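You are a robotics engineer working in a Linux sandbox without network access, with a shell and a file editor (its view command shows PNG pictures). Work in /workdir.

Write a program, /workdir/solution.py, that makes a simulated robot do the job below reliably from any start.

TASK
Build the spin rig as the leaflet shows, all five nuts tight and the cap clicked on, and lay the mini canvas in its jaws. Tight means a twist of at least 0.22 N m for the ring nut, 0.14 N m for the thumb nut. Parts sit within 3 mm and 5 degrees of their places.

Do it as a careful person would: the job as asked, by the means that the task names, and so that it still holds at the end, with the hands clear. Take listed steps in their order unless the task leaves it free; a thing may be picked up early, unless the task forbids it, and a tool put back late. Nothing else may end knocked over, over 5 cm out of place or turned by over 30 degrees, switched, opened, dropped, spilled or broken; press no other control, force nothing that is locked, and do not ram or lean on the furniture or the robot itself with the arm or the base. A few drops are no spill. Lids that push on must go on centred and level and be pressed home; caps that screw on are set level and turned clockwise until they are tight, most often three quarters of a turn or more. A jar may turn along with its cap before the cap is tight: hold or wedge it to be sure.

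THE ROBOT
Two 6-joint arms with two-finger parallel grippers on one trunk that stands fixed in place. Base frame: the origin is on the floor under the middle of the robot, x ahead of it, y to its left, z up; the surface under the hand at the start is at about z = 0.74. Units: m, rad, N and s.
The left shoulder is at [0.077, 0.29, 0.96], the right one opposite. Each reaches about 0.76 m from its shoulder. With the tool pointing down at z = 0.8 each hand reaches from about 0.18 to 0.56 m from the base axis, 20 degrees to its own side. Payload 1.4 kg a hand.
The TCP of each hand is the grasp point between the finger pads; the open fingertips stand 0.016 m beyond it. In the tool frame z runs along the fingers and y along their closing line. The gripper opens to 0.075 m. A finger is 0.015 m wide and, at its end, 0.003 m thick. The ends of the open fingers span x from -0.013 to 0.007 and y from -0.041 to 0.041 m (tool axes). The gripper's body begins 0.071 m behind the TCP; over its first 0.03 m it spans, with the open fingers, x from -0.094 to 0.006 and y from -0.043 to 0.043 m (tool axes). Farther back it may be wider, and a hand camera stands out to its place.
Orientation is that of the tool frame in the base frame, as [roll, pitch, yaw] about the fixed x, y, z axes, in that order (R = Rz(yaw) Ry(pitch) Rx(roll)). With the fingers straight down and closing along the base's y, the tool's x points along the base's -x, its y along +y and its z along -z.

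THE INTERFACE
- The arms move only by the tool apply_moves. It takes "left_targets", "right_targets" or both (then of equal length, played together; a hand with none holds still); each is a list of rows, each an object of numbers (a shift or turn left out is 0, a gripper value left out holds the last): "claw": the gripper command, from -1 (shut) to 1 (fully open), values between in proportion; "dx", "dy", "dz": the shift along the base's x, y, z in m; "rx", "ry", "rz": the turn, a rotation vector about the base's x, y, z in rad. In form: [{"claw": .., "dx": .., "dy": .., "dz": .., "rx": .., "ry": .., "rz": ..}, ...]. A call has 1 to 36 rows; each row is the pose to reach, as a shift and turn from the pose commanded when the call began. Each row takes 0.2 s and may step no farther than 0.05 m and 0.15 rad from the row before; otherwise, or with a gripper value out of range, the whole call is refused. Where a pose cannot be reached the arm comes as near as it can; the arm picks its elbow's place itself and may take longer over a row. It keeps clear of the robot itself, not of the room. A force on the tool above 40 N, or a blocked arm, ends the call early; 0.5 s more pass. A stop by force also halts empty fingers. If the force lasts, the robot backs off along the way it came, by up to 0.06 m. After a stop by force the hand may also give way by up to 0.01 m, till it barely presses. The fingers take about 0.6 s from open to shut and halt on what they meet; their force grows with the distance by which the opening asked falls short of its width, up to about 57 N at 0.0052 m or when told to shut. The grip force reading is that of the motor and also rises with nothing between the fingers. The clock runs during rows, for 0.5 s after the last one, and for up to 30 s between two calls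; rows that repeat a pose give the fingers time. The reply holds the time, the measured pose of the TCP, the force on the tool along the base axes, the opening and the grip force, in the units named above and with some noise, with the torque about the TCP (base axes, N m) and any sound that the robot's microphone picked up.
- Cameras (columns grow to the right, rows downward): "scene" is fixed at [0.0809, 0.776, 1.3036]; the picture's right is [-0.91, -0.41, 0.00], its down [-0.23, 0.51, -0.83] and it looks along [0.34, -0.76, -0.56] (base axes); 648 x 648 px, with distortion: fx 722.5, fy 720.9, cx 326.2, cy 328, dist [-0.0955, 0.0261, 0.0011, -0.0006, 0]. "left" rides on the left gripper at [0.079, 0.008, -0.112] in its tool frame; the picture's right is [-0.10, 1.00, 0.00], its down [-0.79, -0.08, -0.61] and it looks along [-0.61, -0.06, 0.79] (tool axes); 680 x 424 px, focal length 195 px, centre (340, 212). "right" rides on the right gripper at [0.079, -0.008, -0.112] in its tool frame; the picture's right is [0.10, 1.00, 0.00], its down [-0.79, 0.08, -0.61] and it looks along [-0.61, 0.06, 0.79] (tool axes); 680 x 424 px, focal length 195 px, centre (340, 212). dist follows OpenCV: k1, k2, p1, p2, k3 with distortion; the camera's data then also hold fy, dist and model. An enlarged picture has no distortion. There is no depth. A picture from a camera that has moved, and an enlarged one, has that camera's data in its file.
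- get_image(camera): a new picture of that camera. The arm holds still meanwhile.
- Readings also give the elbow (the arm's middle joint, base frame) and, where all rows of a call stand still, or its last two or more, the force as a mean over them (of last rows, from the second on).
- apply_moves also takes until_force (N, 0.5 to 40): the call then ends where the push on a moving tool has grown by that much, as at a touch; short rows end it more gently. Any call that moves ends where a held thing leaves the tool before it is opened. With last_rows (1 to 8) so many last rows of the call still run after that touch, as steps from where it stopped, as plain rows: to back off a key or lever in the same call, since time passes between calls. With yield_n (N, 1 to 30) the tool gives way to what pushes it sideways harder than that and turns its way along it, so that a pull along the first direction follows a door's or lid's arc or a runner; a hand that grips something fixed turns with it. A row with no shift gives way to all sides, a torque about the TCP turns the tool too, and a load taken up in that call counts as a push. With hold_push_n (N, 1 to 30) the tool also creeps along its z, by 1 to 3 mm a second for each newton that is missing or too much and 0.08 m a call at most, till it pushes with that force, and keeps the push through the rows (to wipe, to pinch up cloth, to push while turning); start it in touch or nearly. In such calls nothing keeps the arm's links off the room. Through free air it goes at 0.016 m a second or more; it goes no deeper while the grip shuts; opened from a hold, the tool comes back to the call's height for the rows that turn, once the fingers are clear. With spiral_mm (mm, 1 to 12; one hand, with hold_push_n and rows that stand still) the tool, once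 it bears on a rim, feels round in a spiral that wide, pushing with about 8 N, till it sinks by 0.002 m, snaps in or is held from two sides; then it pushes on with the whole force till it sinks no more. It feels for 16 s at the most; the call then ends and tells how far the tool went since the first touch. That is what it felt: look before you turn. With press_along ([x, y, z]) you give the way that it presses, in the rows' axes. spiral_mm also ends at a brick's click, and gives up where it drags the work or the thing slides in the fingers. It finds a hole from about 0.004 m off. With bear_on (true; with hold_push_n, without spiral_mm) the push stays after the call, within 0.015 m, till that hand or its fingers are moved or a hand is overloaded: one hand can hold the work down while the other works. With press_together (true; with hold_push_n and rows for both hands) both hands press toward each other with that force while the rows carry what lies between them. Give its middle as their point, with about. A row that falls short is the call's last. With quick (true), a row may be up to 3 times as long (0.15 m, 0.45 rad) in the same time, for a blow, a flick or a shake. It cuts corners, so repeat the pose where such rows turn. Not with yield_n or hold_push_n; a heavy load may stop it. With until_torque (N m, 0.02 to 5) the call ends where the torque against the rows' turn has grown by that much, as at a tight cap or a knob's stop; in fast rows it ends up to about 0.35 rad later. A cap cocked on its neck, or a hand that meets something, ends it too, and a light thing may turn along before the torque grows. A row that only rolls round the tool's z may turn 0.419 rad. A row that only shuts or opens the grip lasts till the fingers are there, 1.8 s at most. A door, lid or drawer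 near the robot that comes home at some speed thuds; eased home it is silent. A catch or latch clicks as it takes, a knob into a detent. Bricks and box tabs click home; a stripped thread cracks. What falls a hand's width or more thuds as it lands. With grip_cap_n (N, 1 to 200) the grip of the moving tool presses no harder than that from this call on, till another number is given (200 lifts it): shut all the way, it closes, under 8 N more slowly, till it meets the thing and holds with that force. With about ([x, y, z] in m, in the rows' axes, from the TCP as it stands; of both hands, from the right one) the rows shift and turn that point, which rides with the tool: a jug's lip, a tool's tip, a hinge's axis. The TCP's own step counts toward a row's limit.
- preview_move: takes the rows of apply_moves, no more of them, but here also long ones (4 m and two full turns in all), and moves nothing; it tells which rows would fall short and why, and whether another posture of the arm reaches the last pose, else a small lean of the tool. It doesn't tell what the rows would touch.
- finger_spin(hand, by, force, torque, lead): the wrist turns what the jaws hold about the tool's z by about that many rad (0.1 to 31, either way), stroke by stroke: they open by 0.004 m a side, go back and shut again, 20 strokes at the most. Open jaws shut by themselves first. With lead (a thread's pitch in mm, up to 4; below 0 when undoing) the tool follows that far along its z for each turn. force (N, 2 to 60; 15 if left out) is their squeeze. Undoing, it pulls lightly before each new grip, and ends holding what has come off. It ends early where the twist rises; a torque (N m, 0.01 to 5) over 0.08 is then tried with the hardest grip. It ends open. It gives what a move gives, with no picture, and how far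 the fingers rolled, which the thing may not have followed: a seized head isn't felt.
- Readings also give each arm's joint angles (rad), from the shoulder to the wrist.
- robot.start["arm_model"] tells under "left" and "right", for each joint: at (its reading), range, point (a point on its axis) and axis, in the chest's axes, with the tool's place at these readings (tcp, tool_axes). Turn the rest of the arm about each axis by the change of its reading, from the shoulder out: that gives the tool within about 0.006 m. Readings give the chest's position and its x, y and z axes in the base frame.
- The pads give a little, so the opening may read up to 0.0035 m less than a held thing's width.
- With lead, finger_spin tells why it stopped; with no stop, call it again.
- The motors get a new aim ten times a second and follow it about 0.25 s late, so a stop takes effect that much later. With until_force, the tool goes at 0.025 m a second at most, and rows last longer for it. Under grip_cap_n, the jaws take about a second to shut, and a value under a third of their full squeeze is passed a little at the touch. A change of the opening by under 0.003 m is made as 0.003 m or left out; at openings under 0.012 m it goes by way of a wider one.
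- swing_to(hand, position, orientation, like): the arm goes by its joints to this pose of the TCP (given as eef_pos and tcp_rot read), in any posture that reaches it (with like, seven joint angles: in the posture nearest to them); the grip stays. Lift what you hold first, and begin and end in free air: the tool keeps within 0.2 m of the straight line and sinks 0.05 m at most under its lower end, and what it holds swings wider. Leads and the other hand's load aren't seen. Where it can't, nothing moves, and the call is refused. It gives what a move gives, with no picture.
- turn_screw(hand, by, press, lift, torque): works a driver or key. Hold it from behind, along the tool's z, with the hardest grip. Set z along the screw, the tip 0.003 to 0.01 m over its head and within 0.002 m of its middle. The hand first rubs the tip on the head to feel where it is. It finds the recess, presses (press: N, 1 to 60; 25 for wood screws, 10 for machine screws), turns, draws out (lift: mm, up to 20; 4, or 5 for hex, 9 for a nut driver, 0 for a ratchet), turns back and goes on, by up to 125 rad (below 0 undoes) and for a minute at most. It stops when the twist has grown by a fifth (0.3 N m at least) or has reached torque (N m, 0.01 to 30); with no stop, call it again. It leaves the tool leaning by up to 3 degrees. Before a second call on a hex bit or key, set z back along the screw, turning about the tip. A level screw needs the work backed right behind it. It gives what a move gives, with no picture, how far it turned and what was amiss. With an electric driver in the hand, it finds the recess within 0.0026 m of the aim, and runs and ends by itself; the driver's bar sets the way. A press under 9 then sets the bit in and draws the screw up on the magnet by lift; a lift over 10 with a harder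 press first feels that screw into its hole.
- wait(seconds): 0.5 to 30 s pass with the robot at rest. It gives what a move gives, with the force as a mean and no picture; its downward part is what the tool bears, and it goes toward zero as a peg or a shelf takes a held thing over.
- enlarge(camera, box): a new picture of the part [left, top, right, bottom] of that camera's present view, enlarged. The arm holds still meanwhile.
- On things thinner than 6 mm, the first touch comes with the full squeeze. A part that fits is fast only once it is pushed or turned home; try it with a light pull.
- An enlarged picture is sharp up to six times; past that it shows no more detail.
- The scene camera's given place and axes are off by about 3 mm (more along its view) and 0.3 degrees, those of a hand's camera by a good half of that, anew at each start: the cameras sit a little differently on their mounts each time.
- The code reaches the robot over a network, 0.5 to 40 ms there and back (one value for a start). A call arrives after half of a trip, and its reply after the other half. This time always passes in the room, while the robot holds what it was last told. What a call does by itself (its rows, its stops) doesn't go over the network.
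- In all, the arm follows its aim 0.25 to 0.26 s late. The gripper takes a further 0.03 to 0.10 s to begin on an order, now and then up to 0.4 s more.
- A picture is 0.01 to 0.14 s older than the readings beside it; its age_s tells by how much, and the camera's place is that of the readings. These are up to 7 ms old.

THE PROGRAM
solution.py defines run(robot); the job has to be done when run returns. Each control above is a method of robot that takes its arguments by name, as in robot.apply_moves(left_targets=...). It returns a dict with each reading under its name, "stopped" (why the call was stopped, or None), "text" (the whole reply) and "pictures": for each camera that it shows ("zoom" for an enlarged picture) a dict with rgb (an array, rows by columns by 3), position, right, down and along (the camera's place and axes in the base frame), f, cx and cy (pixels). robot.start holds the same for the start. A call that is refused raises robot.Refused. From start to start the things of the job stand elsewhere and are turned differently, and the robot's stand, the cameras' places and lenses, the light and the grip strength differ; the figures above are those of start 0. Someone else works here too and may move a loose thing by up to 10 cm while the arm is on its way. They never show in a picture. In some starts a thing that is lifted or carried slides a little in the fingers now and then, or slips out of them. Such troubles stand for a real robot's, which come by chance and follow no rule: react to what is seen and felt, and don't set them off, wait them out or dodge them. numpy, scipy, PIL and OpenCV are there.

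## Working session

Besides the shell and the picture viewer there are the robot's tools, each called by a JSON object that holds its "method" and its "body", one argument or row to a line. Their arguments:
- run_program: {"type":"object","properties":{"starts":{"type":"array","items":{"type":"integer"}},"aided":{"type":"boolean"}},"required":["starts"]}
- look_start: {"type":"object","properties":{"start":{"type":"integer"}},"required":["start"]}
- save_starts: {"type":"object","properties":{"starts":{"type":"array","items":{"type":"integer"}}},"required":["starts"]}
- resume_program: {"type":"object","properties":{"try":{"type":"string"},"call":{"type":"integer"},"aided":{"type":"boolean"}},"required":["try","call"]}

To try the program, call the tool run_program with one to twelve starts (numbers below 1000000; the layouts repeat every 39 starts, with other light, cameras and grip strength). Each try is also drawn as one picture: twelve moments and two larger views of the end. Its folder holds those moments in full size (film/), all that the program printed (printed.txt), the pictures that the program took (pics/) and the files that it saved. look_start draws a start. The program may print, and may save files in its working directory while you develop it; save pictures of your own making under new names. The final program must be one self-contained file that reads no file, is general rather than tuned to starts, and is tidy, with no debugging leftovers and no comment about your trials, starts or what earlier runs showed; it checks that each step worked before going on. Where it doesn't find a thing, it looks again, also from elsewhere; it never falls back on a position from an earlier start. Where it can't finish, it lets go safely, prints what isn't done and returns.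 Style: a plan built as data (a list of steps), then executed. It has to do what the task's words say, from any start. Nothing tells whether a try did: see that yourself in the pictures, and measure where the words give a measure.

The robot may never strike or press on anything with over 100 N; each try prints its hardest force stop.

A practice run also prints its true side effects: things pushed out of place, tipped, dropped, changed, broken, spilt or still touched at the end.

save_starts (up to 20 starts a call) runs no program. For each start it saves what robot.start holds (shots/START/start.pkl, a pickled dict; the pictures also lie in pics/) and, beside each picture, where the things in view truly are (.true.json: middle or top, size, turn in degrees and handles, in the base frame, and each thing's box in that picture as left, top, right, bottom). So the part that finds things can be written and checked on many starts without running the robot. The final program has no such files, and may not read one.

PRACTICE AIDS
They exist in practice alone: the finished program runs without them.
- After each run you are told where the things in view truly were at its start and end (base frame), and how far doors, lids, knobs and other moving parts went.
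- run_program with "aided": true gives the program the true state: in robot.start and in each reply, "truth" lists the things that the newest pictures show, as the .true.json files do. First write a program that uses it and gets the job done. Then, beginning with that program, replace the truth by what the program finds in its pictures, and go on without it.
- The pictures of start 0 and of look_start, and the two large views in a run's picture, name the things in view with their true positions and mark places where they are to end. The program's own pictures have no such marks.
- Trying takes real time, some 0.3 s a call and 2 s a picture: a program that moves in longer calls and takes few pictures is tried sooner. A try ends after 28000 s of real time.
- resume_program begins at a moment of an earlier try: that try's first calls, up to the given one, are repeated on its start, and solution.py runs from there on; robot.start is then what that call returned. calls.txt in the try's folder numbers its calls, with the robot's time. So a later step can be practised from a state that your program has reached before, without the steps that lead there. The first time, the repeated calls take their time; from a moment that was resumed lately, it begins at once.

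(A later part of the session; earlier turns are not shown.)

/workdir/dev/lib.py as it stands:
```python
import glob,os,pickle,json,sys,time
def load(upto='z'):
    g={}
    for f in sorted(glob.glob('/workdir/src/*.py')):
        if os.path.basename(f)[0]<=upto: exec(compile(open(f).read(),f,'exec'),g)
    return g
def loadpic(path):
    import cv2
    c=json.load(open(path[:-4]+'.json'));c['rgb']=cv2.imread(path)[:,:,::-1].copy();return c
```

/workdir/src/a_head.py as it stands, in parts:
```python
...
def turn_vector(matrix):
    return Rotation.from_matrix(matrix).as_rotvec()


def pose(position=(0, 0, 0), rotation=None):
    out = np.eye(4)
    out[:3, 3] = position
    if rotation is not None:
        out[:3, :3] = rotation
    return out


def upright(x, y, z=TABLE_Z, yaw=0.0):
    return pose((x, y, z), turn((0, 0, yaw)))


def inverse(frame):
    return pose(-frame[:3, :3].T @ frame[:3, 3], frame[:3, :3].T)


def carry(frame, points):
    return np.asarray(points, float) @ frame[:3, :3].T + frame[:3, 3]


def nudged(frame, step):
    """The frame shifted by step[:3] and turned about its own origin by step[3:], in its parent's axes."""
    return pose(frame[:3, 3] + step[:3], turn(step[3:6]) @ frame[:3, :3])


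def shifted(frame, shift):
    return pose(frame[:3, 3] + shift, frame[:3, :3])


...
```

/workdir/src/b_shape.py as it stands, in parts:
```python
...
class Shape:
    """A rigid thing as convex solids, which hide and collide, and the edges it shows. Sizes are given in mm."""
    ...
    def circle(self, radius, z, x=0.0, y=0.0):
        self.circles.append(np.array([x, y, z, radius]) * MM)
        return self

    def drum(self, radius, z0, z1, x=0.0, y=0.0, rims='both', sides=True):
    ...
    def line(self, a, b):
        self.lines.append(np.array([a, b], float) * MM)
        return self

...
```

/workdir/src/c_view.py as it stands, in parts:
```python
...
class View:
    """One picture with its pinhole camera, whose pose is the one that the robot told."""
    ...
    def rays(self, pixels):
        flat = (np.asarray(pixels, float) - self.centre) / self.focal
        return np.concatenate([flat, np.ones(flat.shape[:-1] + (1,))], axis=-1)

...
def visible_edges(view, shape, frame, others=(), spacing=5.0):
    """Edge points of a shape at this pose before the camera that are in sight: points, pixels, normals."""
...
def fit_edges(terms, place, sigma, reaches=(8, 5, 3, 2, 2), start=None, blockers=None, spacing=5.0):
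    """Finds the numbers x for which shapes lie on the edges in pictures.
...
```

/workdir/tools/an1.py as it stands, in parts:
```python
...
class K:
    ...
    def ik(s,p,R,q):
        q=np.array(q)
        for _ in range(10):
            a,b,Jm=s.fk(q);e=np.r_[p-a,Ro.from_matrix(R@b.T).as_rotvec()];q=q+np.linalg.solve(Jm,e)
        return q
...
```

View /workdir/out/a.png

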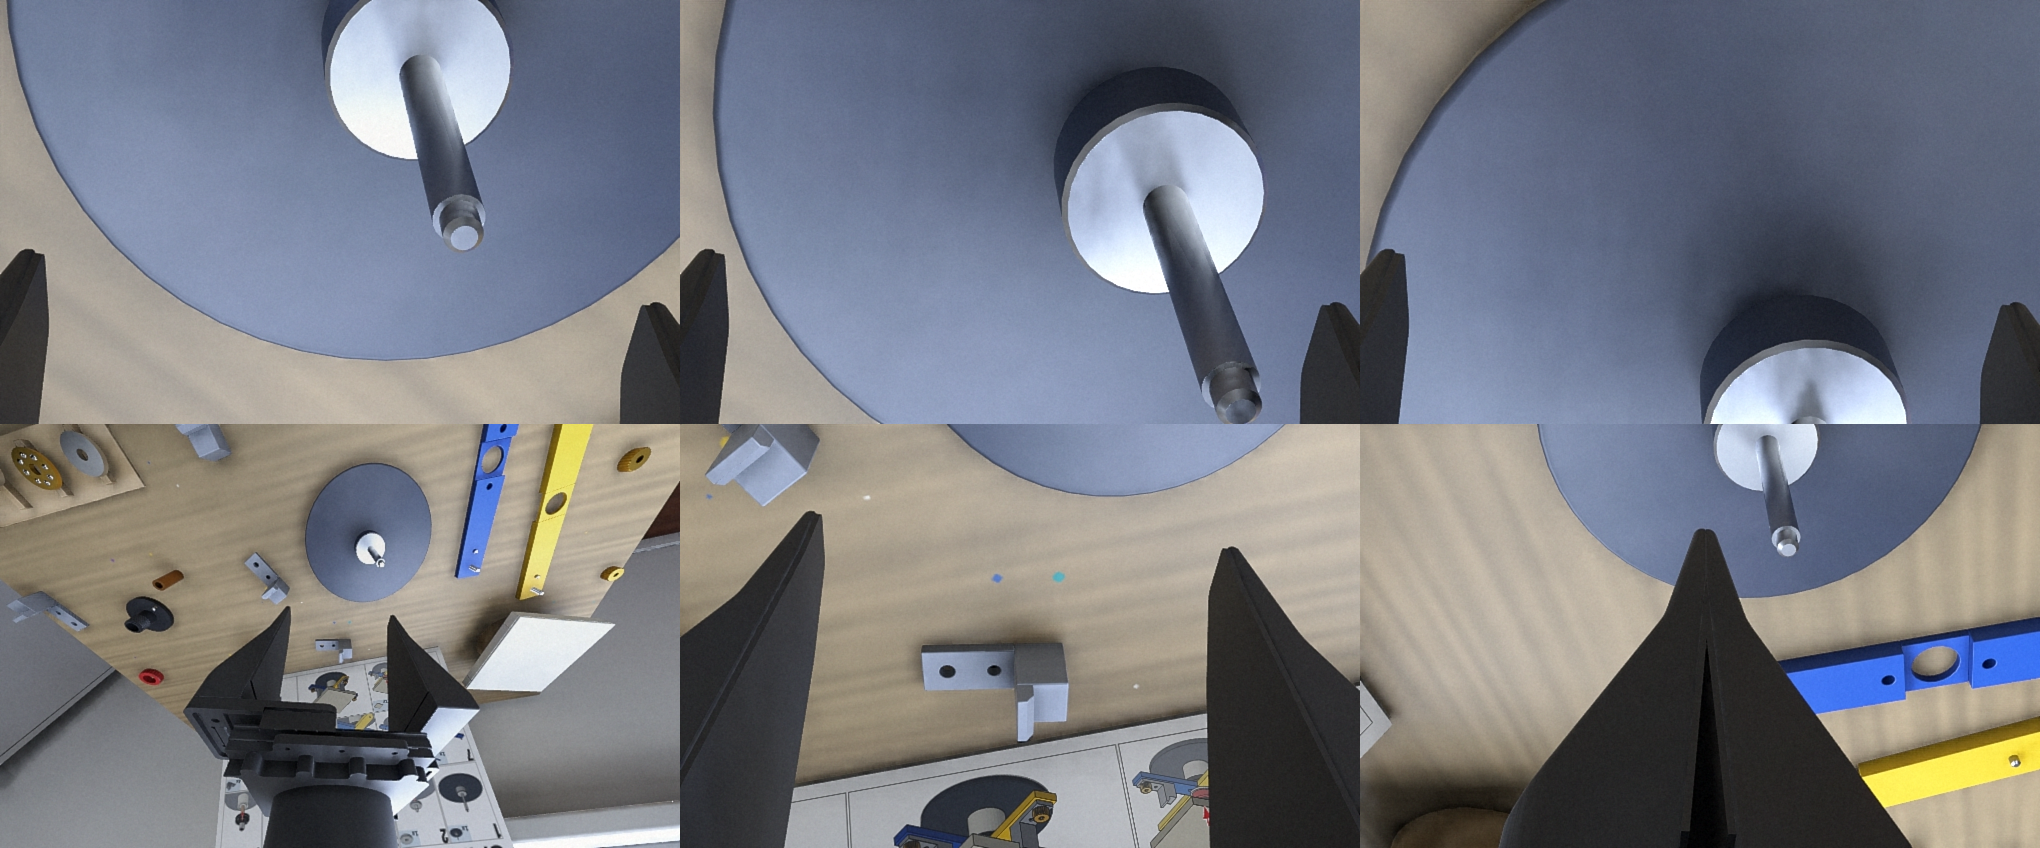

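View /workdir/out/b.png

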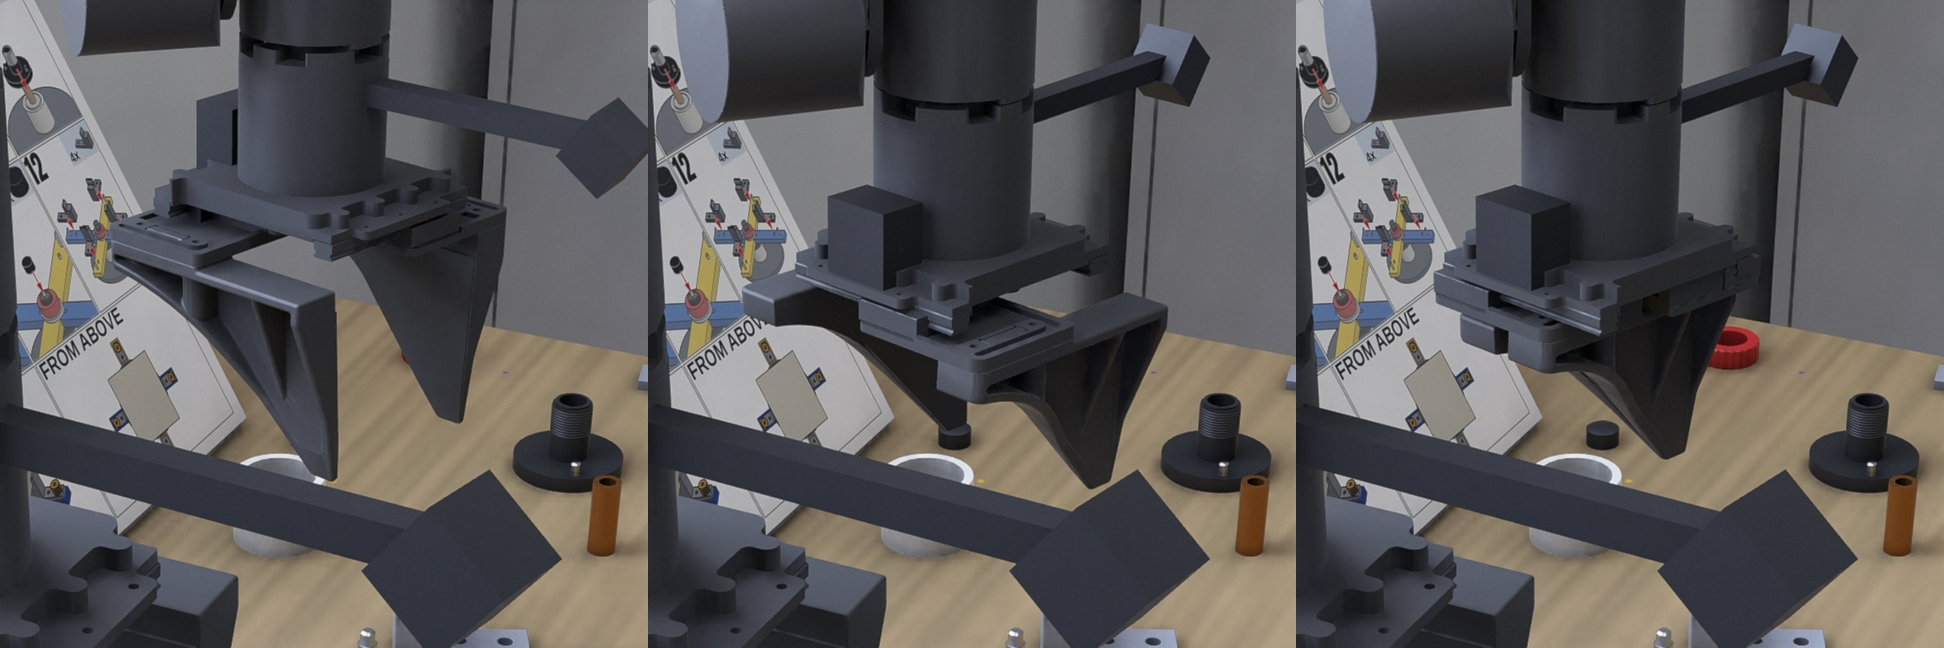

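```bash
cd /workdir; cat > dev/play.py <<'EOF'
import sys; sys.path.insert(0,'/workdir/dev');sys.path.insert(0,'/workdir/tools')
from lib import *
globals().update(load('c'))
from an1 import K,J
np.set_printoptions(suppress=True,linewidth=200,precision=2)
out,log=pickle.load(open('runs/006_start0/log.pkl','rb'))
st=pickle.load(open('shots/0/start.pkl','rb'));k=K(st['arm_model']['right'])
def toolpose(r,h): return pose(r[h+'_eef_pos'],Rotation.from_euler('xyz',r[h+'_tcp_rot']).as_matrix())
mount=inverse(toolpose(st,'right'))@View(st['pictures']['right']).told
sh=Shape().drum(80,0,10).drum(18,10,29).circle(17,30).drum(4,30,86).drum(2.8,86,91,rims='top').circle(1.9,92)
def draw(v,items):
    im=v.rgb[:,:,::-1].copy()
    for s,fr in items:
        _,px,_=visible_edges(v,s,fr,[],4)
        for p in px: cv2.circle(im,tuple(np.round(p*16).astype(int)),14,(0,0,255),-1,cv2.LINE_AA,4)
    return im
F=upright(.348,.043)
res=pickle.load(open('out/armerr0.pkl','rb'))
qq=np.array(log[0]['read']['right_joint angles'])[J]
q,read,true,_=min(res,key=lambda r:np.abs(r[0]-qq).sum());print(q,qq)
corr=inverse(read)@true
ims=[];ql=None
for i in range(14):
    v=View(log[i]['pic']);T=v.told@inverse(mount)
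    G=inverse(T@corr@mount)@F
    if i==0:
        best=None
        for dx,dy in itertools.product(np.arange(-8,9,4)*MM,repeat=2):
            G0=shifted(G,[dx,dy,0])
            f=fit_edges([(v,sh)],lambda x:[nudged(G0,x)],[.01]*3+[.03]*3,reaches=(20,14,10,8,5,3,2,2))
            if best is None or f.support[0]>best[0]: best=(f.support[0],nudged(G0,f.x))
        corr=inverse(T)@F@inverse(best[1])@inverse(mount);G=best[1]
    f=fit_edges([(v,sh)],lambda x:[nudged(G,x)],[.003]*3+[.01]*3,reaches=(14,10,8,5,3,2,2))
    G=nudged(G,f.x);W=T@corr@mount@G
    q=k.ik(T[:3,3],T[:3,:3],qq)
    print(i,'tip',(carry(W,[0,0,.092])-carry(F,[0,0,.092]))*1000,'axis',W[:2,2]*1000,f.support,'moved',np.round((q-(q if ql is None else ql))*1000),'T',T[:3,3]*1000);ql=q
    ims.append(draw(v,[(sh,G)]))
cv2.imwrite('out/a.png',np.vstack([np.hstack([ims[0],ims[3]]),np.hstack([ims[5],ims[10]])]))
EOF
python dev/play.py
```

```text
[0.84 0.87 1.05 1.22 1.56 0.16] [0.81 0.93 0.89 1.31 1.56 0.2 ]
0 tip [ 0.  0. -0.] axis [ 0.01 -0.  ] [0.91] moved [0. 0. 0. 0. 0. 0.] T [358.14  28.95 874.62]
1 tip [-0.77 -1.55 -0.02] axis [-0.25  5.77] [0.86] moved [ 3.  6. 26. 12.  7.  1.] T [351.11  21.78 866.96]
2 tip [ 2.13 -2.37 -0.08] axis [-1.42  2.86] [0.86] moved [-18.   4.   8. -17.   3.   1.] T [358.49  17.34 862.76]
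3 tip [ 2.15 -1.51  1.21] axis [-1.83 -1.59] [0.92] moved [  0.  -4.   1. -26.  -4.  -1.] T [362.58  22.29 863.21]
4 tip [ 1.53 -1.65 -0.18] axis [-0.07 -0.06] [0.85] moved [-13.   5.  33. -26. -13.  15.] T [362.76  18.53 853.14]
5 tip [-0.51 -0.79 -0.28] axis [-2.61  1.14] [0.85] moved [  6.  14.  22. -10.   2.  -3.] T [357.61  16.54 842.52]
6 tip [ 0.62 -2.68  0.94] axis [-2.87 -3.6 ] [0.91] moved [-5. -1. 18.  5. -2.  9.] T [354.64  11.31 839.88]
7 tip [-0.17 -1.3   0.08] axis [-4.14 -1.38] [0.88] moved [ 5. 20. 12. -7.  6. -8.] T [351.13   8.86 828.98]
8 tip [ 0.96 -2.86  1.34] axis [-1.92 -2.92] [0.87] moved [-6. -4.  2.  8. -3.  5.] T [350.88   6.33 830.59]
9 tip [ 0.02 -0.98  1.49] axis [-4.8  -1.06] [0.87] moved [ 18.  -4.  23. -10.  10.  -2.] T [344.15   7.79 827.31]
10 tip [-0.4  -1.25  1.5 ] axis [-7.24 -3.68] [0.88] moved [ 11.  -3.  37. -12.  14.  -6.] T [337.45   3.87 821.  ]
11 tip [-1.44 -2.1   2.36] axis [-8.61 -9.01] [0.83] moved [  8.  -2.  25.   8.  -5. -13.] T [328.74  -0.15 818.1 ]
12 tip [ 1.58 -1.4  -1.51] axis [ 0.41 -8.34] [0.76] moved [ -5.   1. -26.  21.  -2. -15.] T [332.1    0.29 823.87]
13 tip [-0.51 -1.43 -0.32] axis [-5.57 -6.69] [0.81] moved [  5.   7. -12.  -6.   3.  10.] T [333.52   4.67 822.87]
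```

View /workdir/out/a.png

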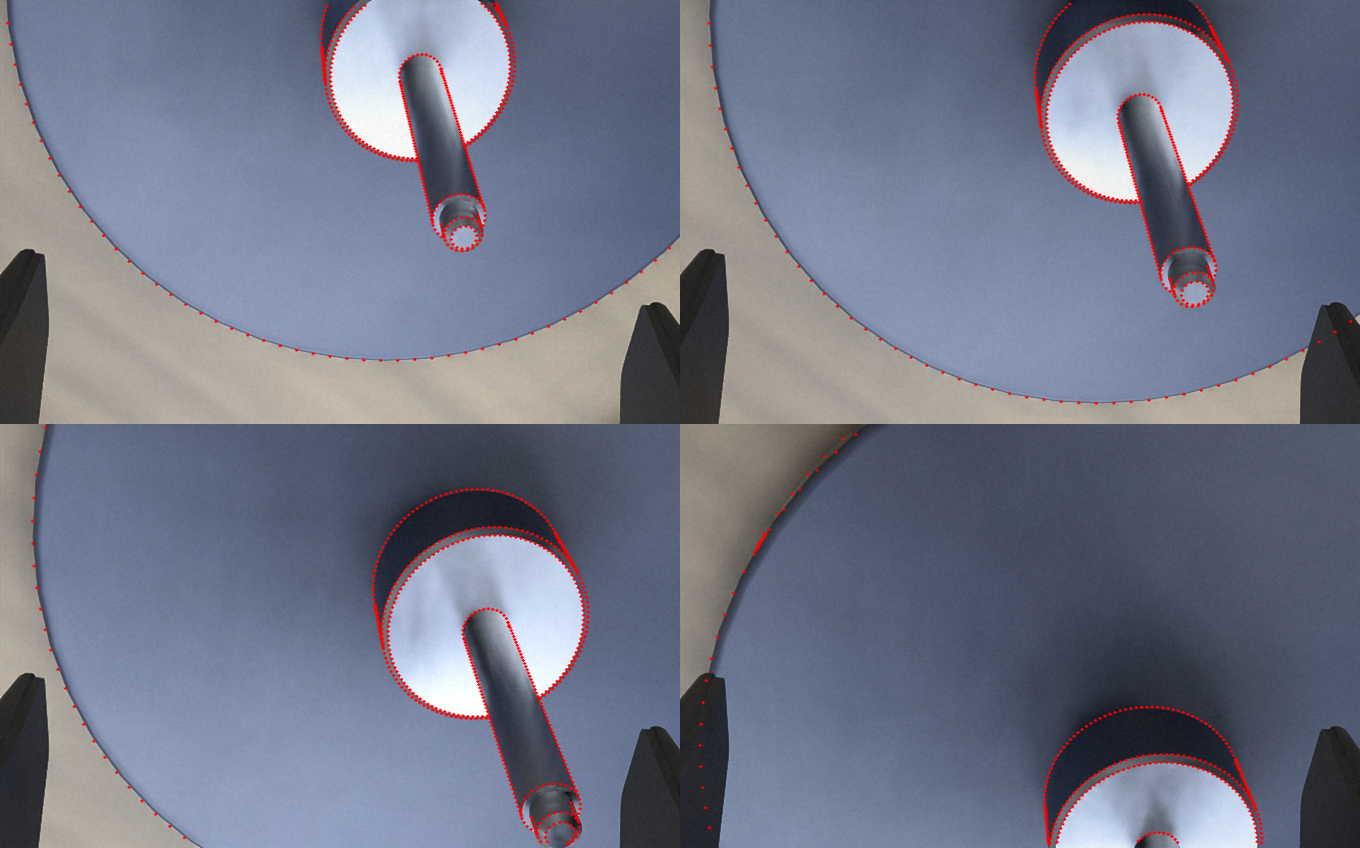

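View /workdir/out/m0.png

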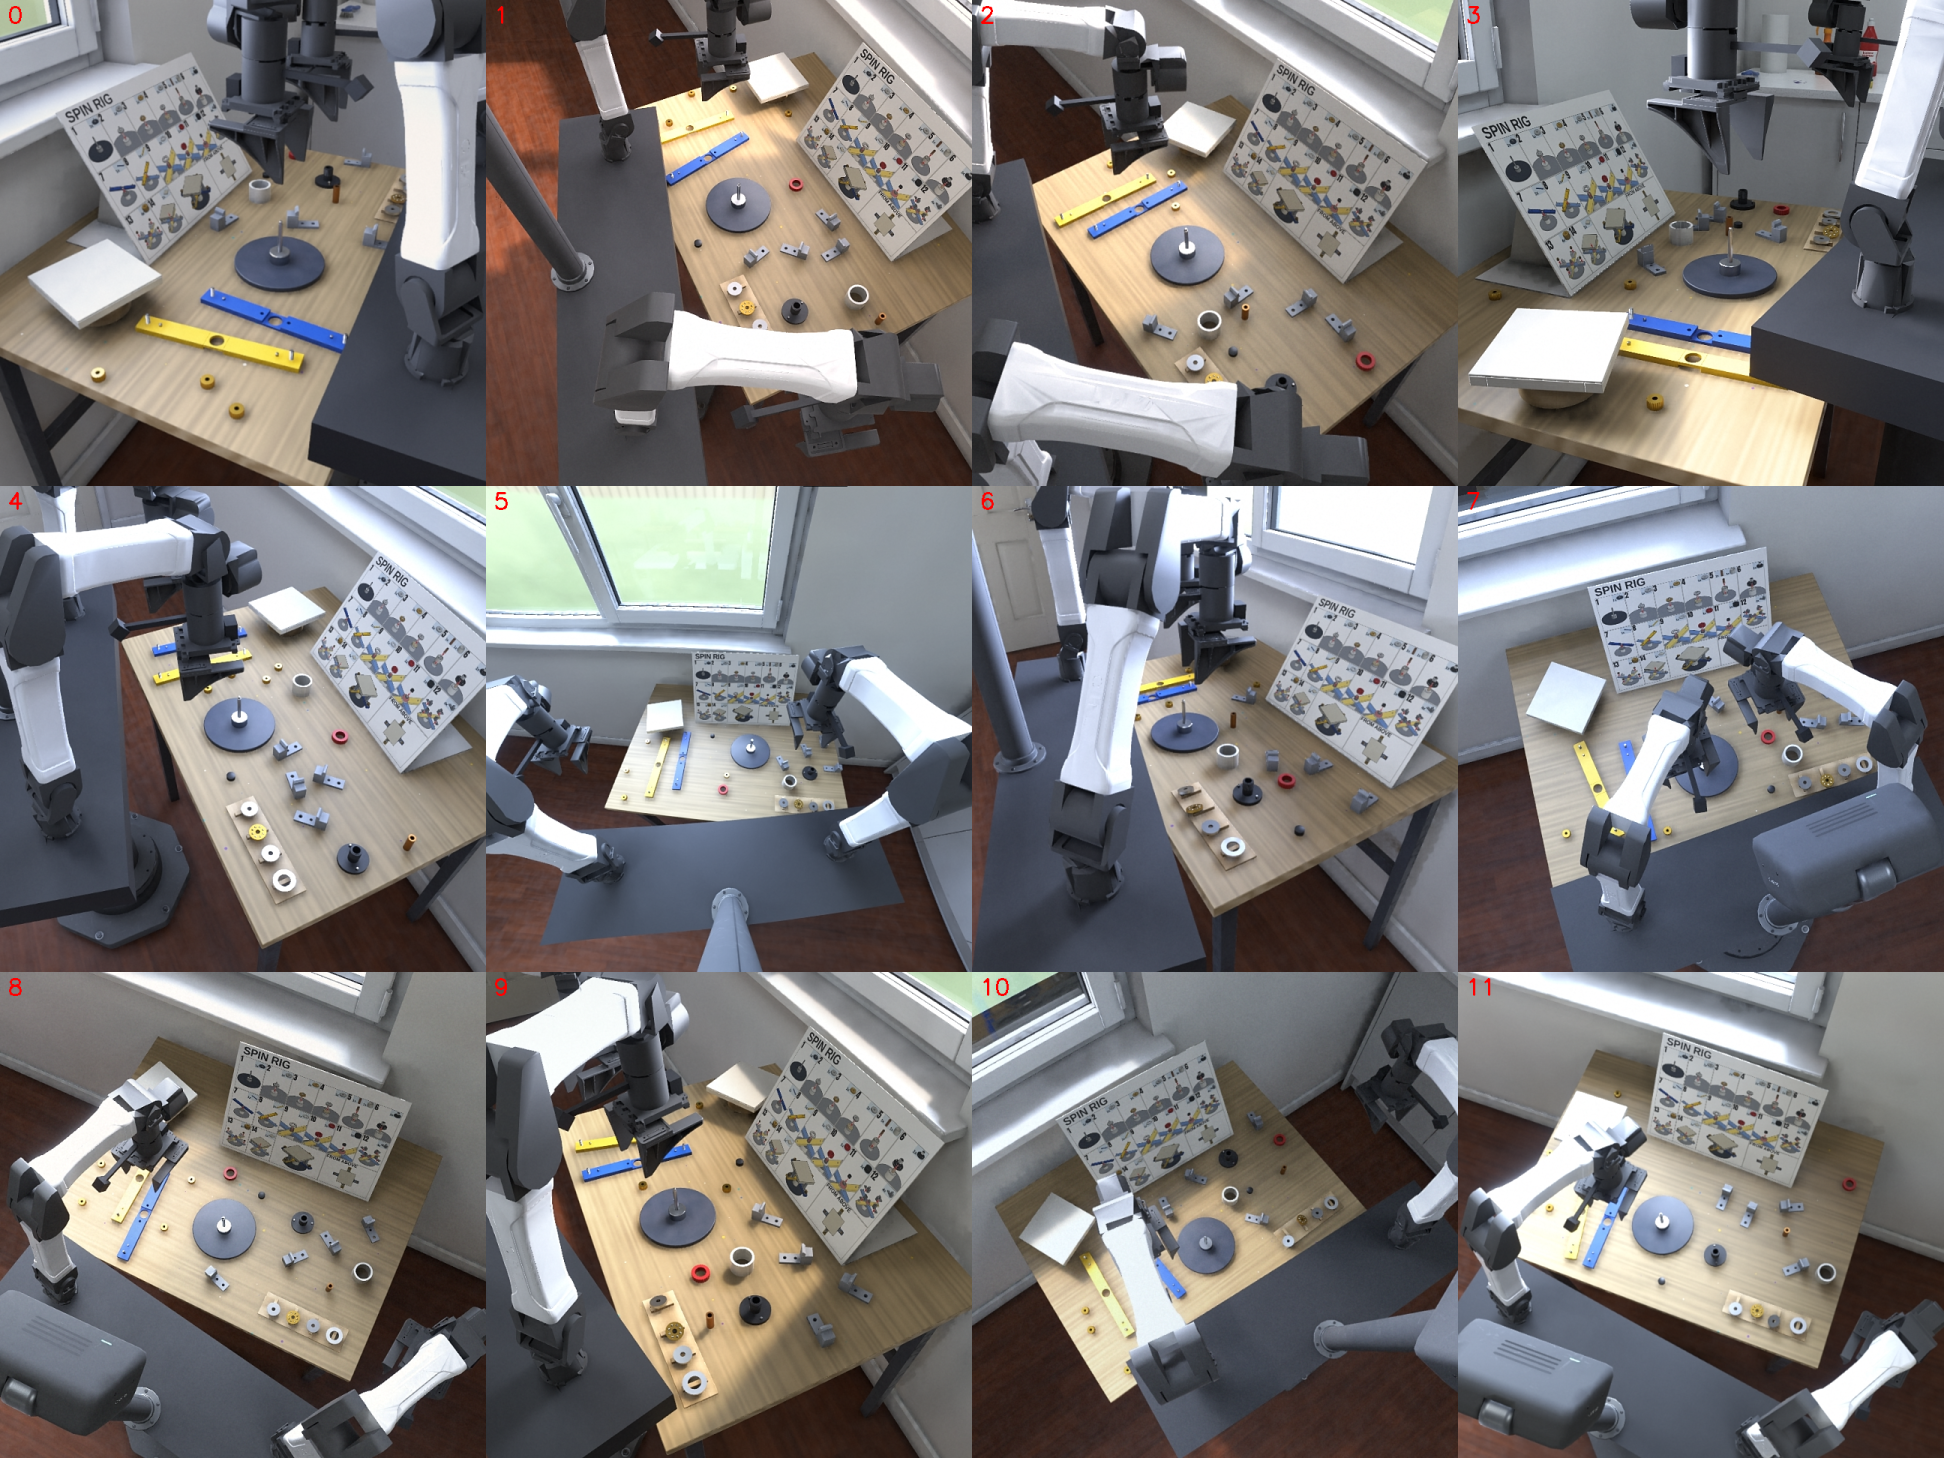

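```bash
cd /workdir; python - <<'EOF'
import pickle,numpy as np
st=pickle.load(open('shots/0/start.pkl','rb'))
print(st['arm_model']);print(st['text'][:1500])
import json
print(json.load(open('shots/0/pics/000_right.true.json')).keys())
EOF
```

```text
{'left': {'at': [0.52639, 0.24243, 0.0, 1.52838, 1.36973, 1.56242, 0.51435], 'range': [[-2.58309, 3.01942], [-1.53589, 2.05949], [0.0, 0.0], [0.03491, 3.05433], [-1.53589, 1.53589], [0.03491, 3.10669], [-2.05949, 2.05949]], 'point': [[0.06, 0.3, -0.0409], [0.0773, 0.2899, 0.0], [0.0773, 0.2899, 0.0], [0.1321, 0.2581, 0.2563], [0.35, 0.1315, 0.2664], [0.3842, 0.1116, 0.1925], [0.35, 0.1312, 0.1571]], 'axis': [[0.0, 0.0, -1.0], [0.5024, 0.8647, 0.0], [0.0, 0.0, 0.0], [0.5024, 0.8647, 0.0], [0.5024, 0.8647, 0.0], [0.8647, -0.5024, 0.0012], [0.0032, 0.0078, 1.0]], 'slides': [False, False, False, False, False, False, False], 'tcp': [0.3056, 0.1307, 0.0263], 'tool_axes': [[-0.9999, 0.0121, 0.0031], [0.012, 0.9999, -0.0078], [-0.0032, -0.0078, -1.0]]}, 'right': {'at': [0.54821, 0.2789, 0.0, 1.48231, 1.38125, 1.56085, 0.53512], 'range': [[-2.58309, 3.01942], [-1.53589, 2.05949], [0.0, 0.0], [0.03491, 3.05433], [-1.53589, 1.53589], [0.03491, 3.10669], [-2.05949, 2.05949]], 'point': [[0.06, -0.3, -0.0409], [0.0771, -0.2896, 0.0], [0.0771, -0.2896, 0.0], [0.1391, -0.2517, 0.2538], [0.3541, -0.1204, 0.2664], [0.3877, -0.0998, 0.1924], [0.3538, -0.1201, 0.1571]], 'axis': [[0.0, 0.0, 1.0], [-0.5212, 0.8534, 0.0], [0.0, 0.0, 0.0], [-0.5212, 0.8534, 0.0], [-0.5212, 0.8534, 0.0], [-0.8534, -0.5212, 0.0007], [-0.0058, 0.0081, -1.0]], 'slides': [False, False, False, False, False, False, False], 'tcp': [0.3091, -0.1197, 0.0263], 'tool_axes': [[-0.9999, -0.0133, 0.0057], [-0.0132, 0.9999, 0.0081], [-0.0058, 0.0081, -1.0]]}}
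time_s: 0.0
left_eef_pos: [0.3058, 0.1307, 0.9863]
left_tcp_rot: [-3.134, -0.003, 3.129]
left_ft_force: [0.1, 0.0, -0.3]
left_torque: [0.0, -0.02, 0.0]
left_opening: 0.075
left_grasp_force: 0.1
left_joint angles: [0.527, 0.243, 0.0, 1.529, 1.37, 1.562, 0.515]
left_elbow: [0.1319, 0.2581, 1.216]
right_eef_pos: [0.3092, -0.1197, 0.9863]
right_tcp_rot: [3.133, -0.006, -3.128]
right_ft_force: [0.8, 0.7, -0.6]
right_torque: [0.03, -0.03, 0.0]
right_opening: 0.075
right_grasp_force: 0.0
right_joint angles: [0.548, 0.279, 0.0, 1.482, 1.381, 1.56, 0.536]
right_elbow: [0.1389, -0.252, 1.214]
chest position: [-0.0002, -0.0, 0.96]
chest axes: [[1.0, 0.0, 0.0], [0.0, 1.0, 0.0], [0.0, 0.0, 1.0]]
dict_keys(['time_s', 'things'])
```

```bash
cd /workdir; cat > dev/fing.py <<'EOF'
import sys; sys.path.insert(0,'/workdir/dev');sys.path.insert(0,'/workdir/tools')
from lib import *
globals().update(load('c'))
np.set_printoptions(suppress=True,linewidth=200,precision=2)
out,log=pickle.load(open('runs/006_start0/log.pkl','rb'))
st=pickle.load(open('shots/0/start.pkl','rb'))
def toolpose(r,h): return pose(r[h+'_eef_pos'],Rotation.from_euler('xyz',r[h+'_tcp_rot']).as_matrix())
mount=inverse(toolpose(st,'right'))@View(st['pictures']['right']).told
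g=lambda im:np.clip((im/255.)**.5*330-40,0,255).astype(np.uint8)
a=g(log[16]['pic']['rgb'][:,:,::-1]);b=g(log[15]['pic']['rgb'][150:424,160:510,::-1])
cv2.imwrite('out/a.png',np.vstack([cv2.resize(a,None,fx=2,fy=2,interpolation=cv2.INTER_CUBIC),cv2.resize(b,(1360,1065),interpolation=cv2.INTER_CUBIC)[:800]]))
for s in range(6):
    t=pickle.load(open(f'shots/{s}/start.pkl','rb'))
    for h in('left','right'):
        m=inverse(toolpose(t,h))@View(t['pictures'][h]).told;print(s,h,m[:3,3]*1000,turn_vector(m[:3,:3])/DEG,t['pictures'][h]['f'],t['pictures'][h]['cx'],t['pictures'][h]['cy'],t['pictures'][h].get('dist'),t[h+'_opening'],t[h+'_eef_pos'])
EOF
python dev/fing.py
```

```text
0 left [  79.55    7.76 -111.12] [-28.4  -31.39  91.73] 195.1 340.0 212.0 None 0.075 [0.3058, 0.1307, 0.9863]
0 right [  79.1    -7.67 -112.9 ] [-30.51 -27.75  81.11] 195.1 340.0 212.0 None 0.075 [0.3092, -0.1197, 0.9863]
1 left [  79.44    7.43 -111.12] [-28.59 -31.22  91.78] 195.1 340.0 212.0 None 0.075 [0.2768, 0.3505, 0.9861]
1 right [  78.86   -7.6  -113.06] [-30.57 -27.61  81.15] 195.1 340.0 212.0 None 0.075 [0.3122, -0.3653, 0.9816]
2 left [  79.34    7.62 -111.03] [-28.42 -31.38  91.73] 195.1 340.0 212.0 None 0.075 [0.3322, 0.215, 0.9863]
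2 right [  78.97   -7.68 -113.13] [-30.54 -27.78  81.06] 195.1 340.0 212.0 None 0.075 [0.2841, -0.4293, 0.9826]
3 left [  79.07    7.75 -111.34] [-28.42 -31.37  91.83] 195.1 340.0 212.0 None 0.075 [0.2407, 0.3158, 1.0095]
3 right [  78.85   -7.59 -113.04] [-30.53 -27.77  81.09] 195.1 340.0 212.0 None 0.075 [0.311, -0.367, 0.9857]
4 left [  79.61    8.   -111.13] [-28.51 -31.38  91.77] 195.1 340.0 212.0 None 0.0752 [0.2592, 0.0827, 1.0171]
4 right [  79.08   -7.67 -112.96] [-30.59 -27.67  81.16] 195.1 340.0 212.0 None 0.0752 [0.2993, -0.1425, 0.986]
5 left [  79.37    7.46 -111.29] [-28.49 -31.46  91.76] 195.1 340.0 212.0 None 0.0751 [0.2915, 0.4124, 0.9835]
5 right [  79.29   -7.99 -112.73] [-30.6  -27.9   81.09] 195.1 340.0 212.0 None 0.0751 [0.305, -0.25, 1.0126]
```

View /workdir/out/a.png

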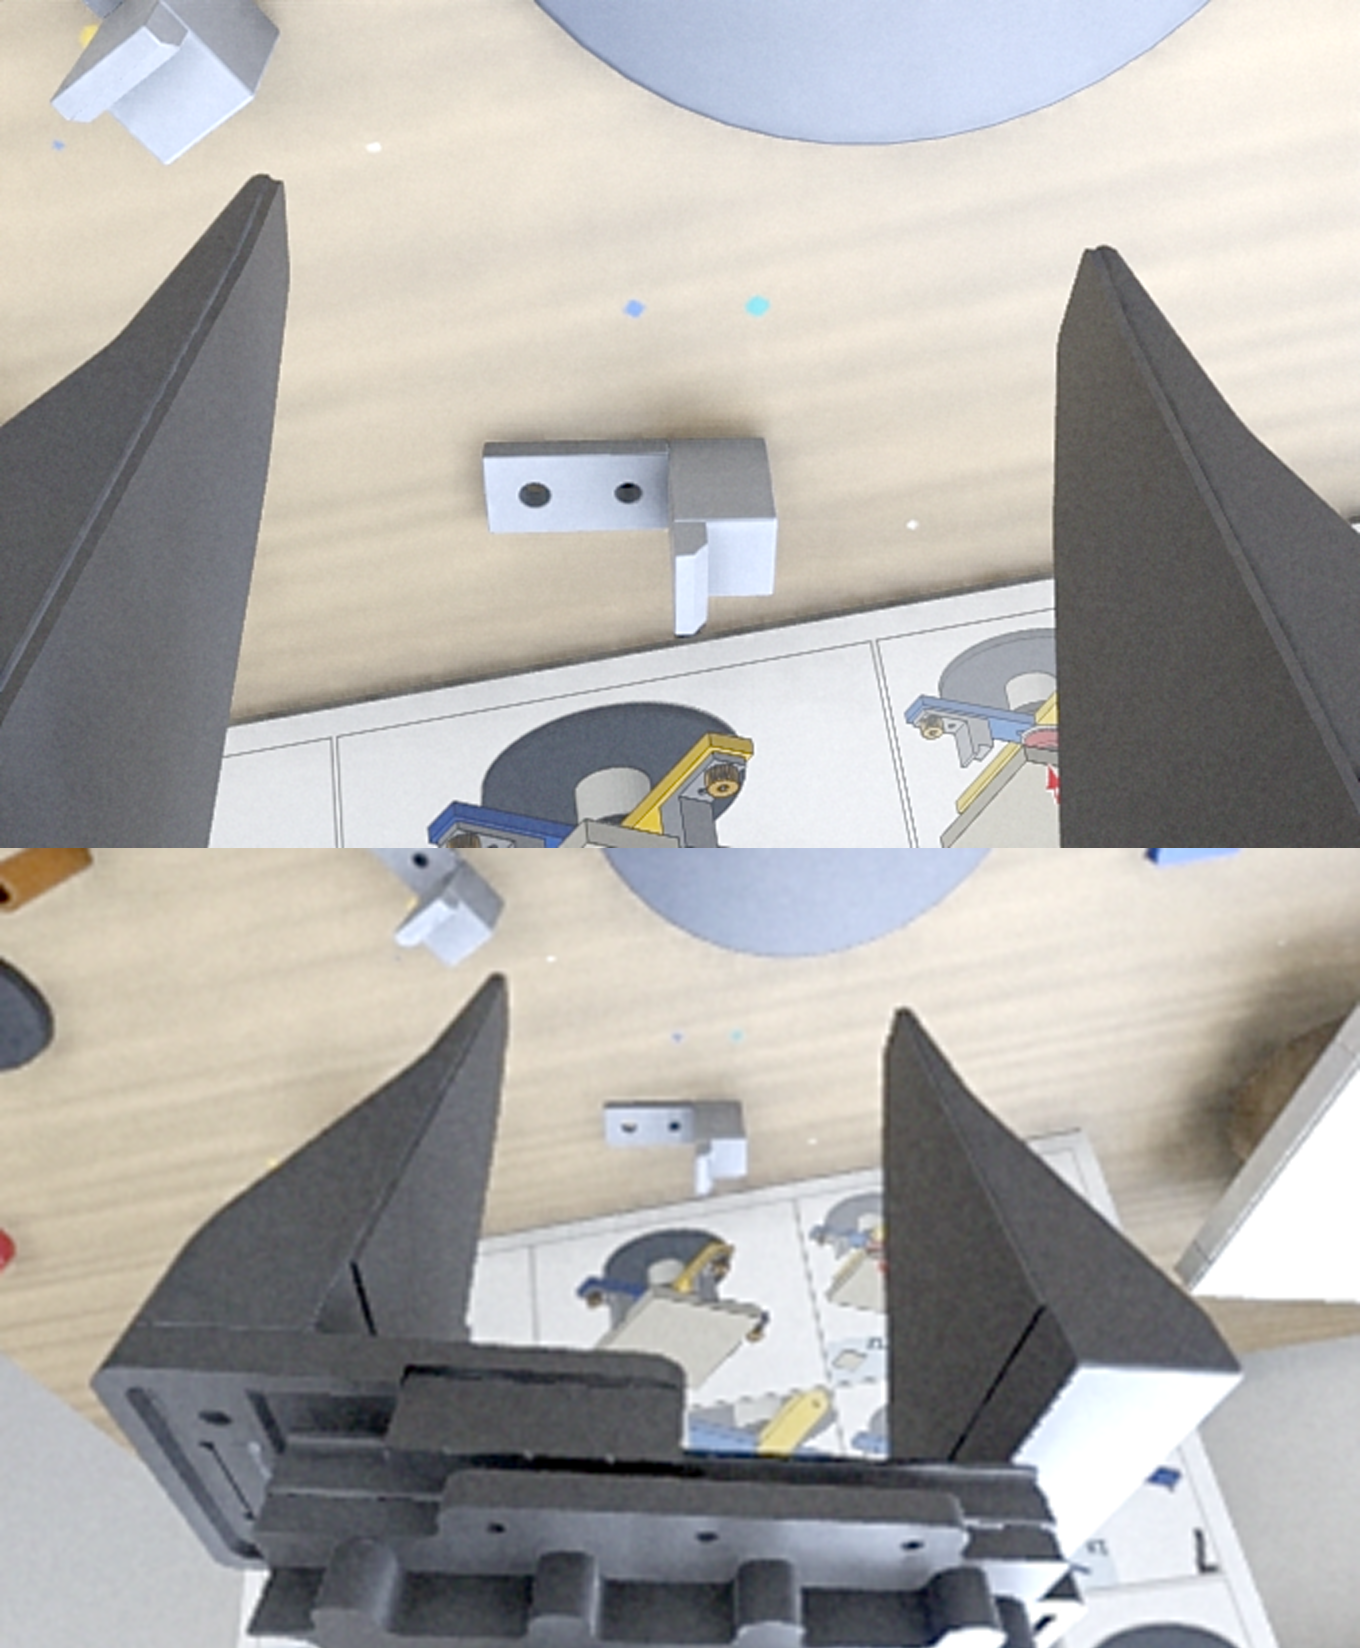

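```bash
cd /workdir; cat >> dev/fing.py <<'EOF'
from scipy.optimize import least_squares
va=View(log[16]['pic']);vb=View(log[15]['pic'])
A=lambda x,y:va.rays(np.array([x+.5,y+.5])/2-.5)
B=lambda x,y:vb.rays((np.array([x,y-848])+.5)/3.886+[160,150]-.5)
def hit(r,axis,val,m):
    d=m[:3,:3]@r;o=m[:3,3];return (o+d*(val*MM-o[axis])/d[axis])*1000
pairs=[(A(282,183),A(1085,252)),(A(290,270),A(1058,345)),(A(268,184),A(1100,252))]
f=lambda x:np.concatenate([(hit(a,1,-37.5,shifted(mount,[0,x[0],0]))-hit(b,1,37.5,shifted(mount,[0,x[0],0])))[[0,2]] for a,b in pairs])
x=least_squares(f,[0],x_scale=1e-3).x;print(x,f(x));m=shifted(mount,[0,x[0],0])
for n,ps,y in (('Lin',[A(282,183),A(290,270),A(211,845),B(468,1340)],-37.5),('Rin',[A(1085,252),A(1058,345),A(1059,845),B(887,1450)],37.5),('Lfront',[A(268,184),A(238,250),A(0,718),B(315,1325)],-37.5),('Rfront',[A(1100,252),A(1125,318),A(1360,815),B(1078,1365)],37.5)):
    print(n,*[hit(p,1,y,m) for p in ps])
for xx in (1,4,7):
  for n,ps in (('Lout',[A(252,180),A(112,345),A(0,425),B(200,1232),B(93,1380)]),('Rout',[A(1112,250),A(1245,428),A(1360,522),B(1195,1297),B(1240,1367)])):
    print(n,*[hit(p,0,xx,m) for p in ps])
print('rack',[hit(p,0,-5,m) for p in (B(683,1375),B(683,1450),B(1035,1468))])
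EOF
python dev/fing.py | tail -12
```

```text
[-0.] [-0.09  0.26  0.47  1.42  0.43 -1.23]
Lin [  5.23 -37.5   13.24] [ -4.8  -37.5   14.16] [-36.16 -37.5  -28.96] [-42.17 -37.5  -33.68]
Rin [ 5.32 37.5  12.98] [-5.27 37.5  12.74] [-34.25  37.5  -24.87] [-48.52  37.5  -46.53]
Lfront [  8.09 -37.5    7.98] [  8.48 -37.5   -3.63] [ 13.16 -37.5  -57.76] [ 15.82 -37.5  -70.91]
Rfront [ 7.67 37.5   9.21] [ 7.45 37.5  -1.21] [ 10.88  37.5  -56.52] [ 13.11  37.5  -68.66]
Lout [  1.   -42.08  20.56] [  1.   -47.34  -7.9 ] [  1.   -52.53 -19.21] [  1.   -63.28 -48.8 ] [  1.   -63.82 -69.08]
Rout [ 1.  43.1 21.2] [ 1.   48.53 -7.02] [  1.    54.68 -18.52] [  1.    66.93 -49.02] [  1.    67.12 -59.5 ]
Lout [  4.   -40.77  15.43] [  4.   -45.83 -11.94] [  4.   -50.82 -22.81] [  4.   -61.15 -51.26] [  4.   -61.68 -70.76]
Rout [ 4.   41.14 16.04] [  4.    46.36 -11.09] [  4.    52.27 -22.15] [  4.    64.05 -51.48] [  4.    64.23 -61.55]
Lout [  7.   -39.46  10.3 ] [  7.   -44.32 -15.97] [  7.   -49.11 -26.41] [  7.   -59.03 -53.72] [  7.   -59.54 -72.44]
Rout [ 7.   39.18 10.89] [  7.    44.18 -15.16] [  7.    49.86 -25.77] [  7.    61.17 -53.93] [  7.    61.35 -63.6 ]
rack [array([ -5.  ,  -1.81, -61.09]), array([ -5.  ,  -1.64, -70.34]), array([ -5.  ,  39.17, -70.41])]
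```

```bash
cd /workdir; cat > dev/fing2.py <<'EOF'
import sys; sys.path.insert(0,'/workdir/dev');sys.path.insert(0,'/workdir/tools')
from lib import *
globals().update(load('c'))
np.set_printoptions(suppress=True,linewidth=200,precision=2)
def toolpose(r,h): return pose(r[h+'_eef_pos'],Rotation.from_euler('xyz',r[h+'_tcp_rot']).as_matrix())
sh=Shape()
for k in(-1,1):
    for a,b in (((-5,37.5,13.5),(-35,37.5,-26.5)),((5.3,37.5,13.1),(-5,37.5,13.5)),((4,41,15.7),(4,46.1,-11.5)),((4,46.1,-11.5),(4,51.5,-22.5))):
        sh.line(np.multiply(a,(1,k,1)),np.multiply(b,(1,k,1)))
S=[pickle.load(open(f'shots/{s}/start.pkl','rb')) for s in range(20)]
X={}
for h in('left','right'):
    ms=[inverse(toolpose(t,h))@View(t['pictures'][h]).told for t in S]
    m=nudged(ms[0],np.mean([gap(a,ms[0]) for a in ms],0));print(h,m[:3,3]*1000,turn_vector(m[:3,:3]),np.std([gap(a,m) for a in ms],0)*1000)
    xs=[]
    for t in S:
        v=View(t['pictures'][h]);f=fit_edges([(v,sh)],lambda x:[inverse(shifted(m,x))],[.004]*3,reaches=(6,4,3,2,2),spacing=1.5)
        xs.append(np.r_[f.x*1000,f.support])
    xs=np.array(xs);print(xs.T,xs.mean(0),xs.std(0))
out,log=pickle.load(open('runs/006_start0/log.pkl','rb'))
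for i in (0,1,2,15,16,18,19):
    v=View(log[i]['pic']);f=fit_edges([(v,sh)],lambda x:[inverse(shifted(m,x))],[.004]*3,reaches=(16,10,6,4,3,2,2),spacing=3);print(i,f.x*1000,f.support,f.spread*1000,log[i]['read']['right_opening'])
EOF
python dev/fing2.py
```

```text
left [  79.47    7.65 -111.23] [-0.5  -0.55  1.6 ] [0.18 0.2  0.14 1.01 1.69 0.98]
[[ 1.12 -1.92  1.28  0.61 -1.7  -0.92 -1.92 -2.18 -0.14 -0.72 -0.34 -1.17  1.39 -0.66 -0.03 -3.14  0.56 -0.58 -0.65  1.64]
 [ 0.44  0.41 -2.56  0.29 -0.51 -0.03 -0.5   0.45  0.23  2.16 -0.34  0.55  2.44  2.09  0.05  0.3  -0.32  1.61  0.84 -0.82]
 [-3.   -1.89 -3.84 -4.13 -1.37 -2.15 -3.54 -2.62 -1.47 -1.84 -2.32 -2.84 -5.07  0.5  -1.71 -1.02 -2.32 -3.36 -2.09 -4.74]
 [ 0.99  0.98  1.    0.93  1.    0.99  0.94  1.    0.99  0.99  0.95  1.    0.98  0.96  1.    0.99  0.99  0.98  1.    1.  ]] [-0.47  0.34 -2.54  0.98] [1.28 1.12 1.3  0.02]
right [  79.     -7.74 -112.97] [-0.53 -0.48  1.42] [0.16 0.12 0.19 0.89 1.62 1.02]
[[ 0.24  0.09 -2.61  3.32 -0.47  1.17 -1.92 -0.97  0.52 -0.91 -1.59  1.89 -1.08  3.65  0.86 -0.97 -0.67  1.28 -1.4   1.04]
 [-0.46 -0.34 -1.71 -1.05  1.8  -0.39 -2.   -0.63 -0.2  -0.44 -0.56 -0.36  0.17 -0.53 -0.93 -1.09  2.89  0.24 -0.51 -1.99]
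 [ 0.12 -3.77 -2.41 -4.28 -4.15 -0.21 -2.64 -1.82 -0.67 -1.92  0.28 -2.59 -2.7  -0.33 -2.44 -3.28 -0.34 -1.42 -2.16 -0.19]
 [ 1.    0.95  0.99  0.97  0.98  0.96  0.97  1.    0.99  0.99  0.99  0.97  0.99  0.95  0.98  0.97  0.96  0.99  1.    0.99]] [ 0.07 -0.4  -1.85  0.98] [1.62 1.11 1.41 0.02]
0 [ 0.03 -0.45 -0.38] [0.81] [0.09 0.02 0.08] 0.075
1 [ 0.05 -0.44 -0.41] [0.82] [0.09 0.02 0.09] 0.075
2 [ 0.05 -0.44 -0.4 ] [0.81] [0.09 0.02 0.09] 0.075
15 [ 0.27 -0.48 -0.01] [1.] [0.26 0.13 0.65] 0.075
16 [ 0.02 -0.6  -0.62] [0.69] [0.07 0.04 0.22] 0.075
18 [ 0.33 -0.45  0.16] [0.99] [0.26 0.13 0.64] 0.075
19 [ 0.21 -0.46 -0.41] [0.59] [0.08 0.04 0.18] 0.075
```

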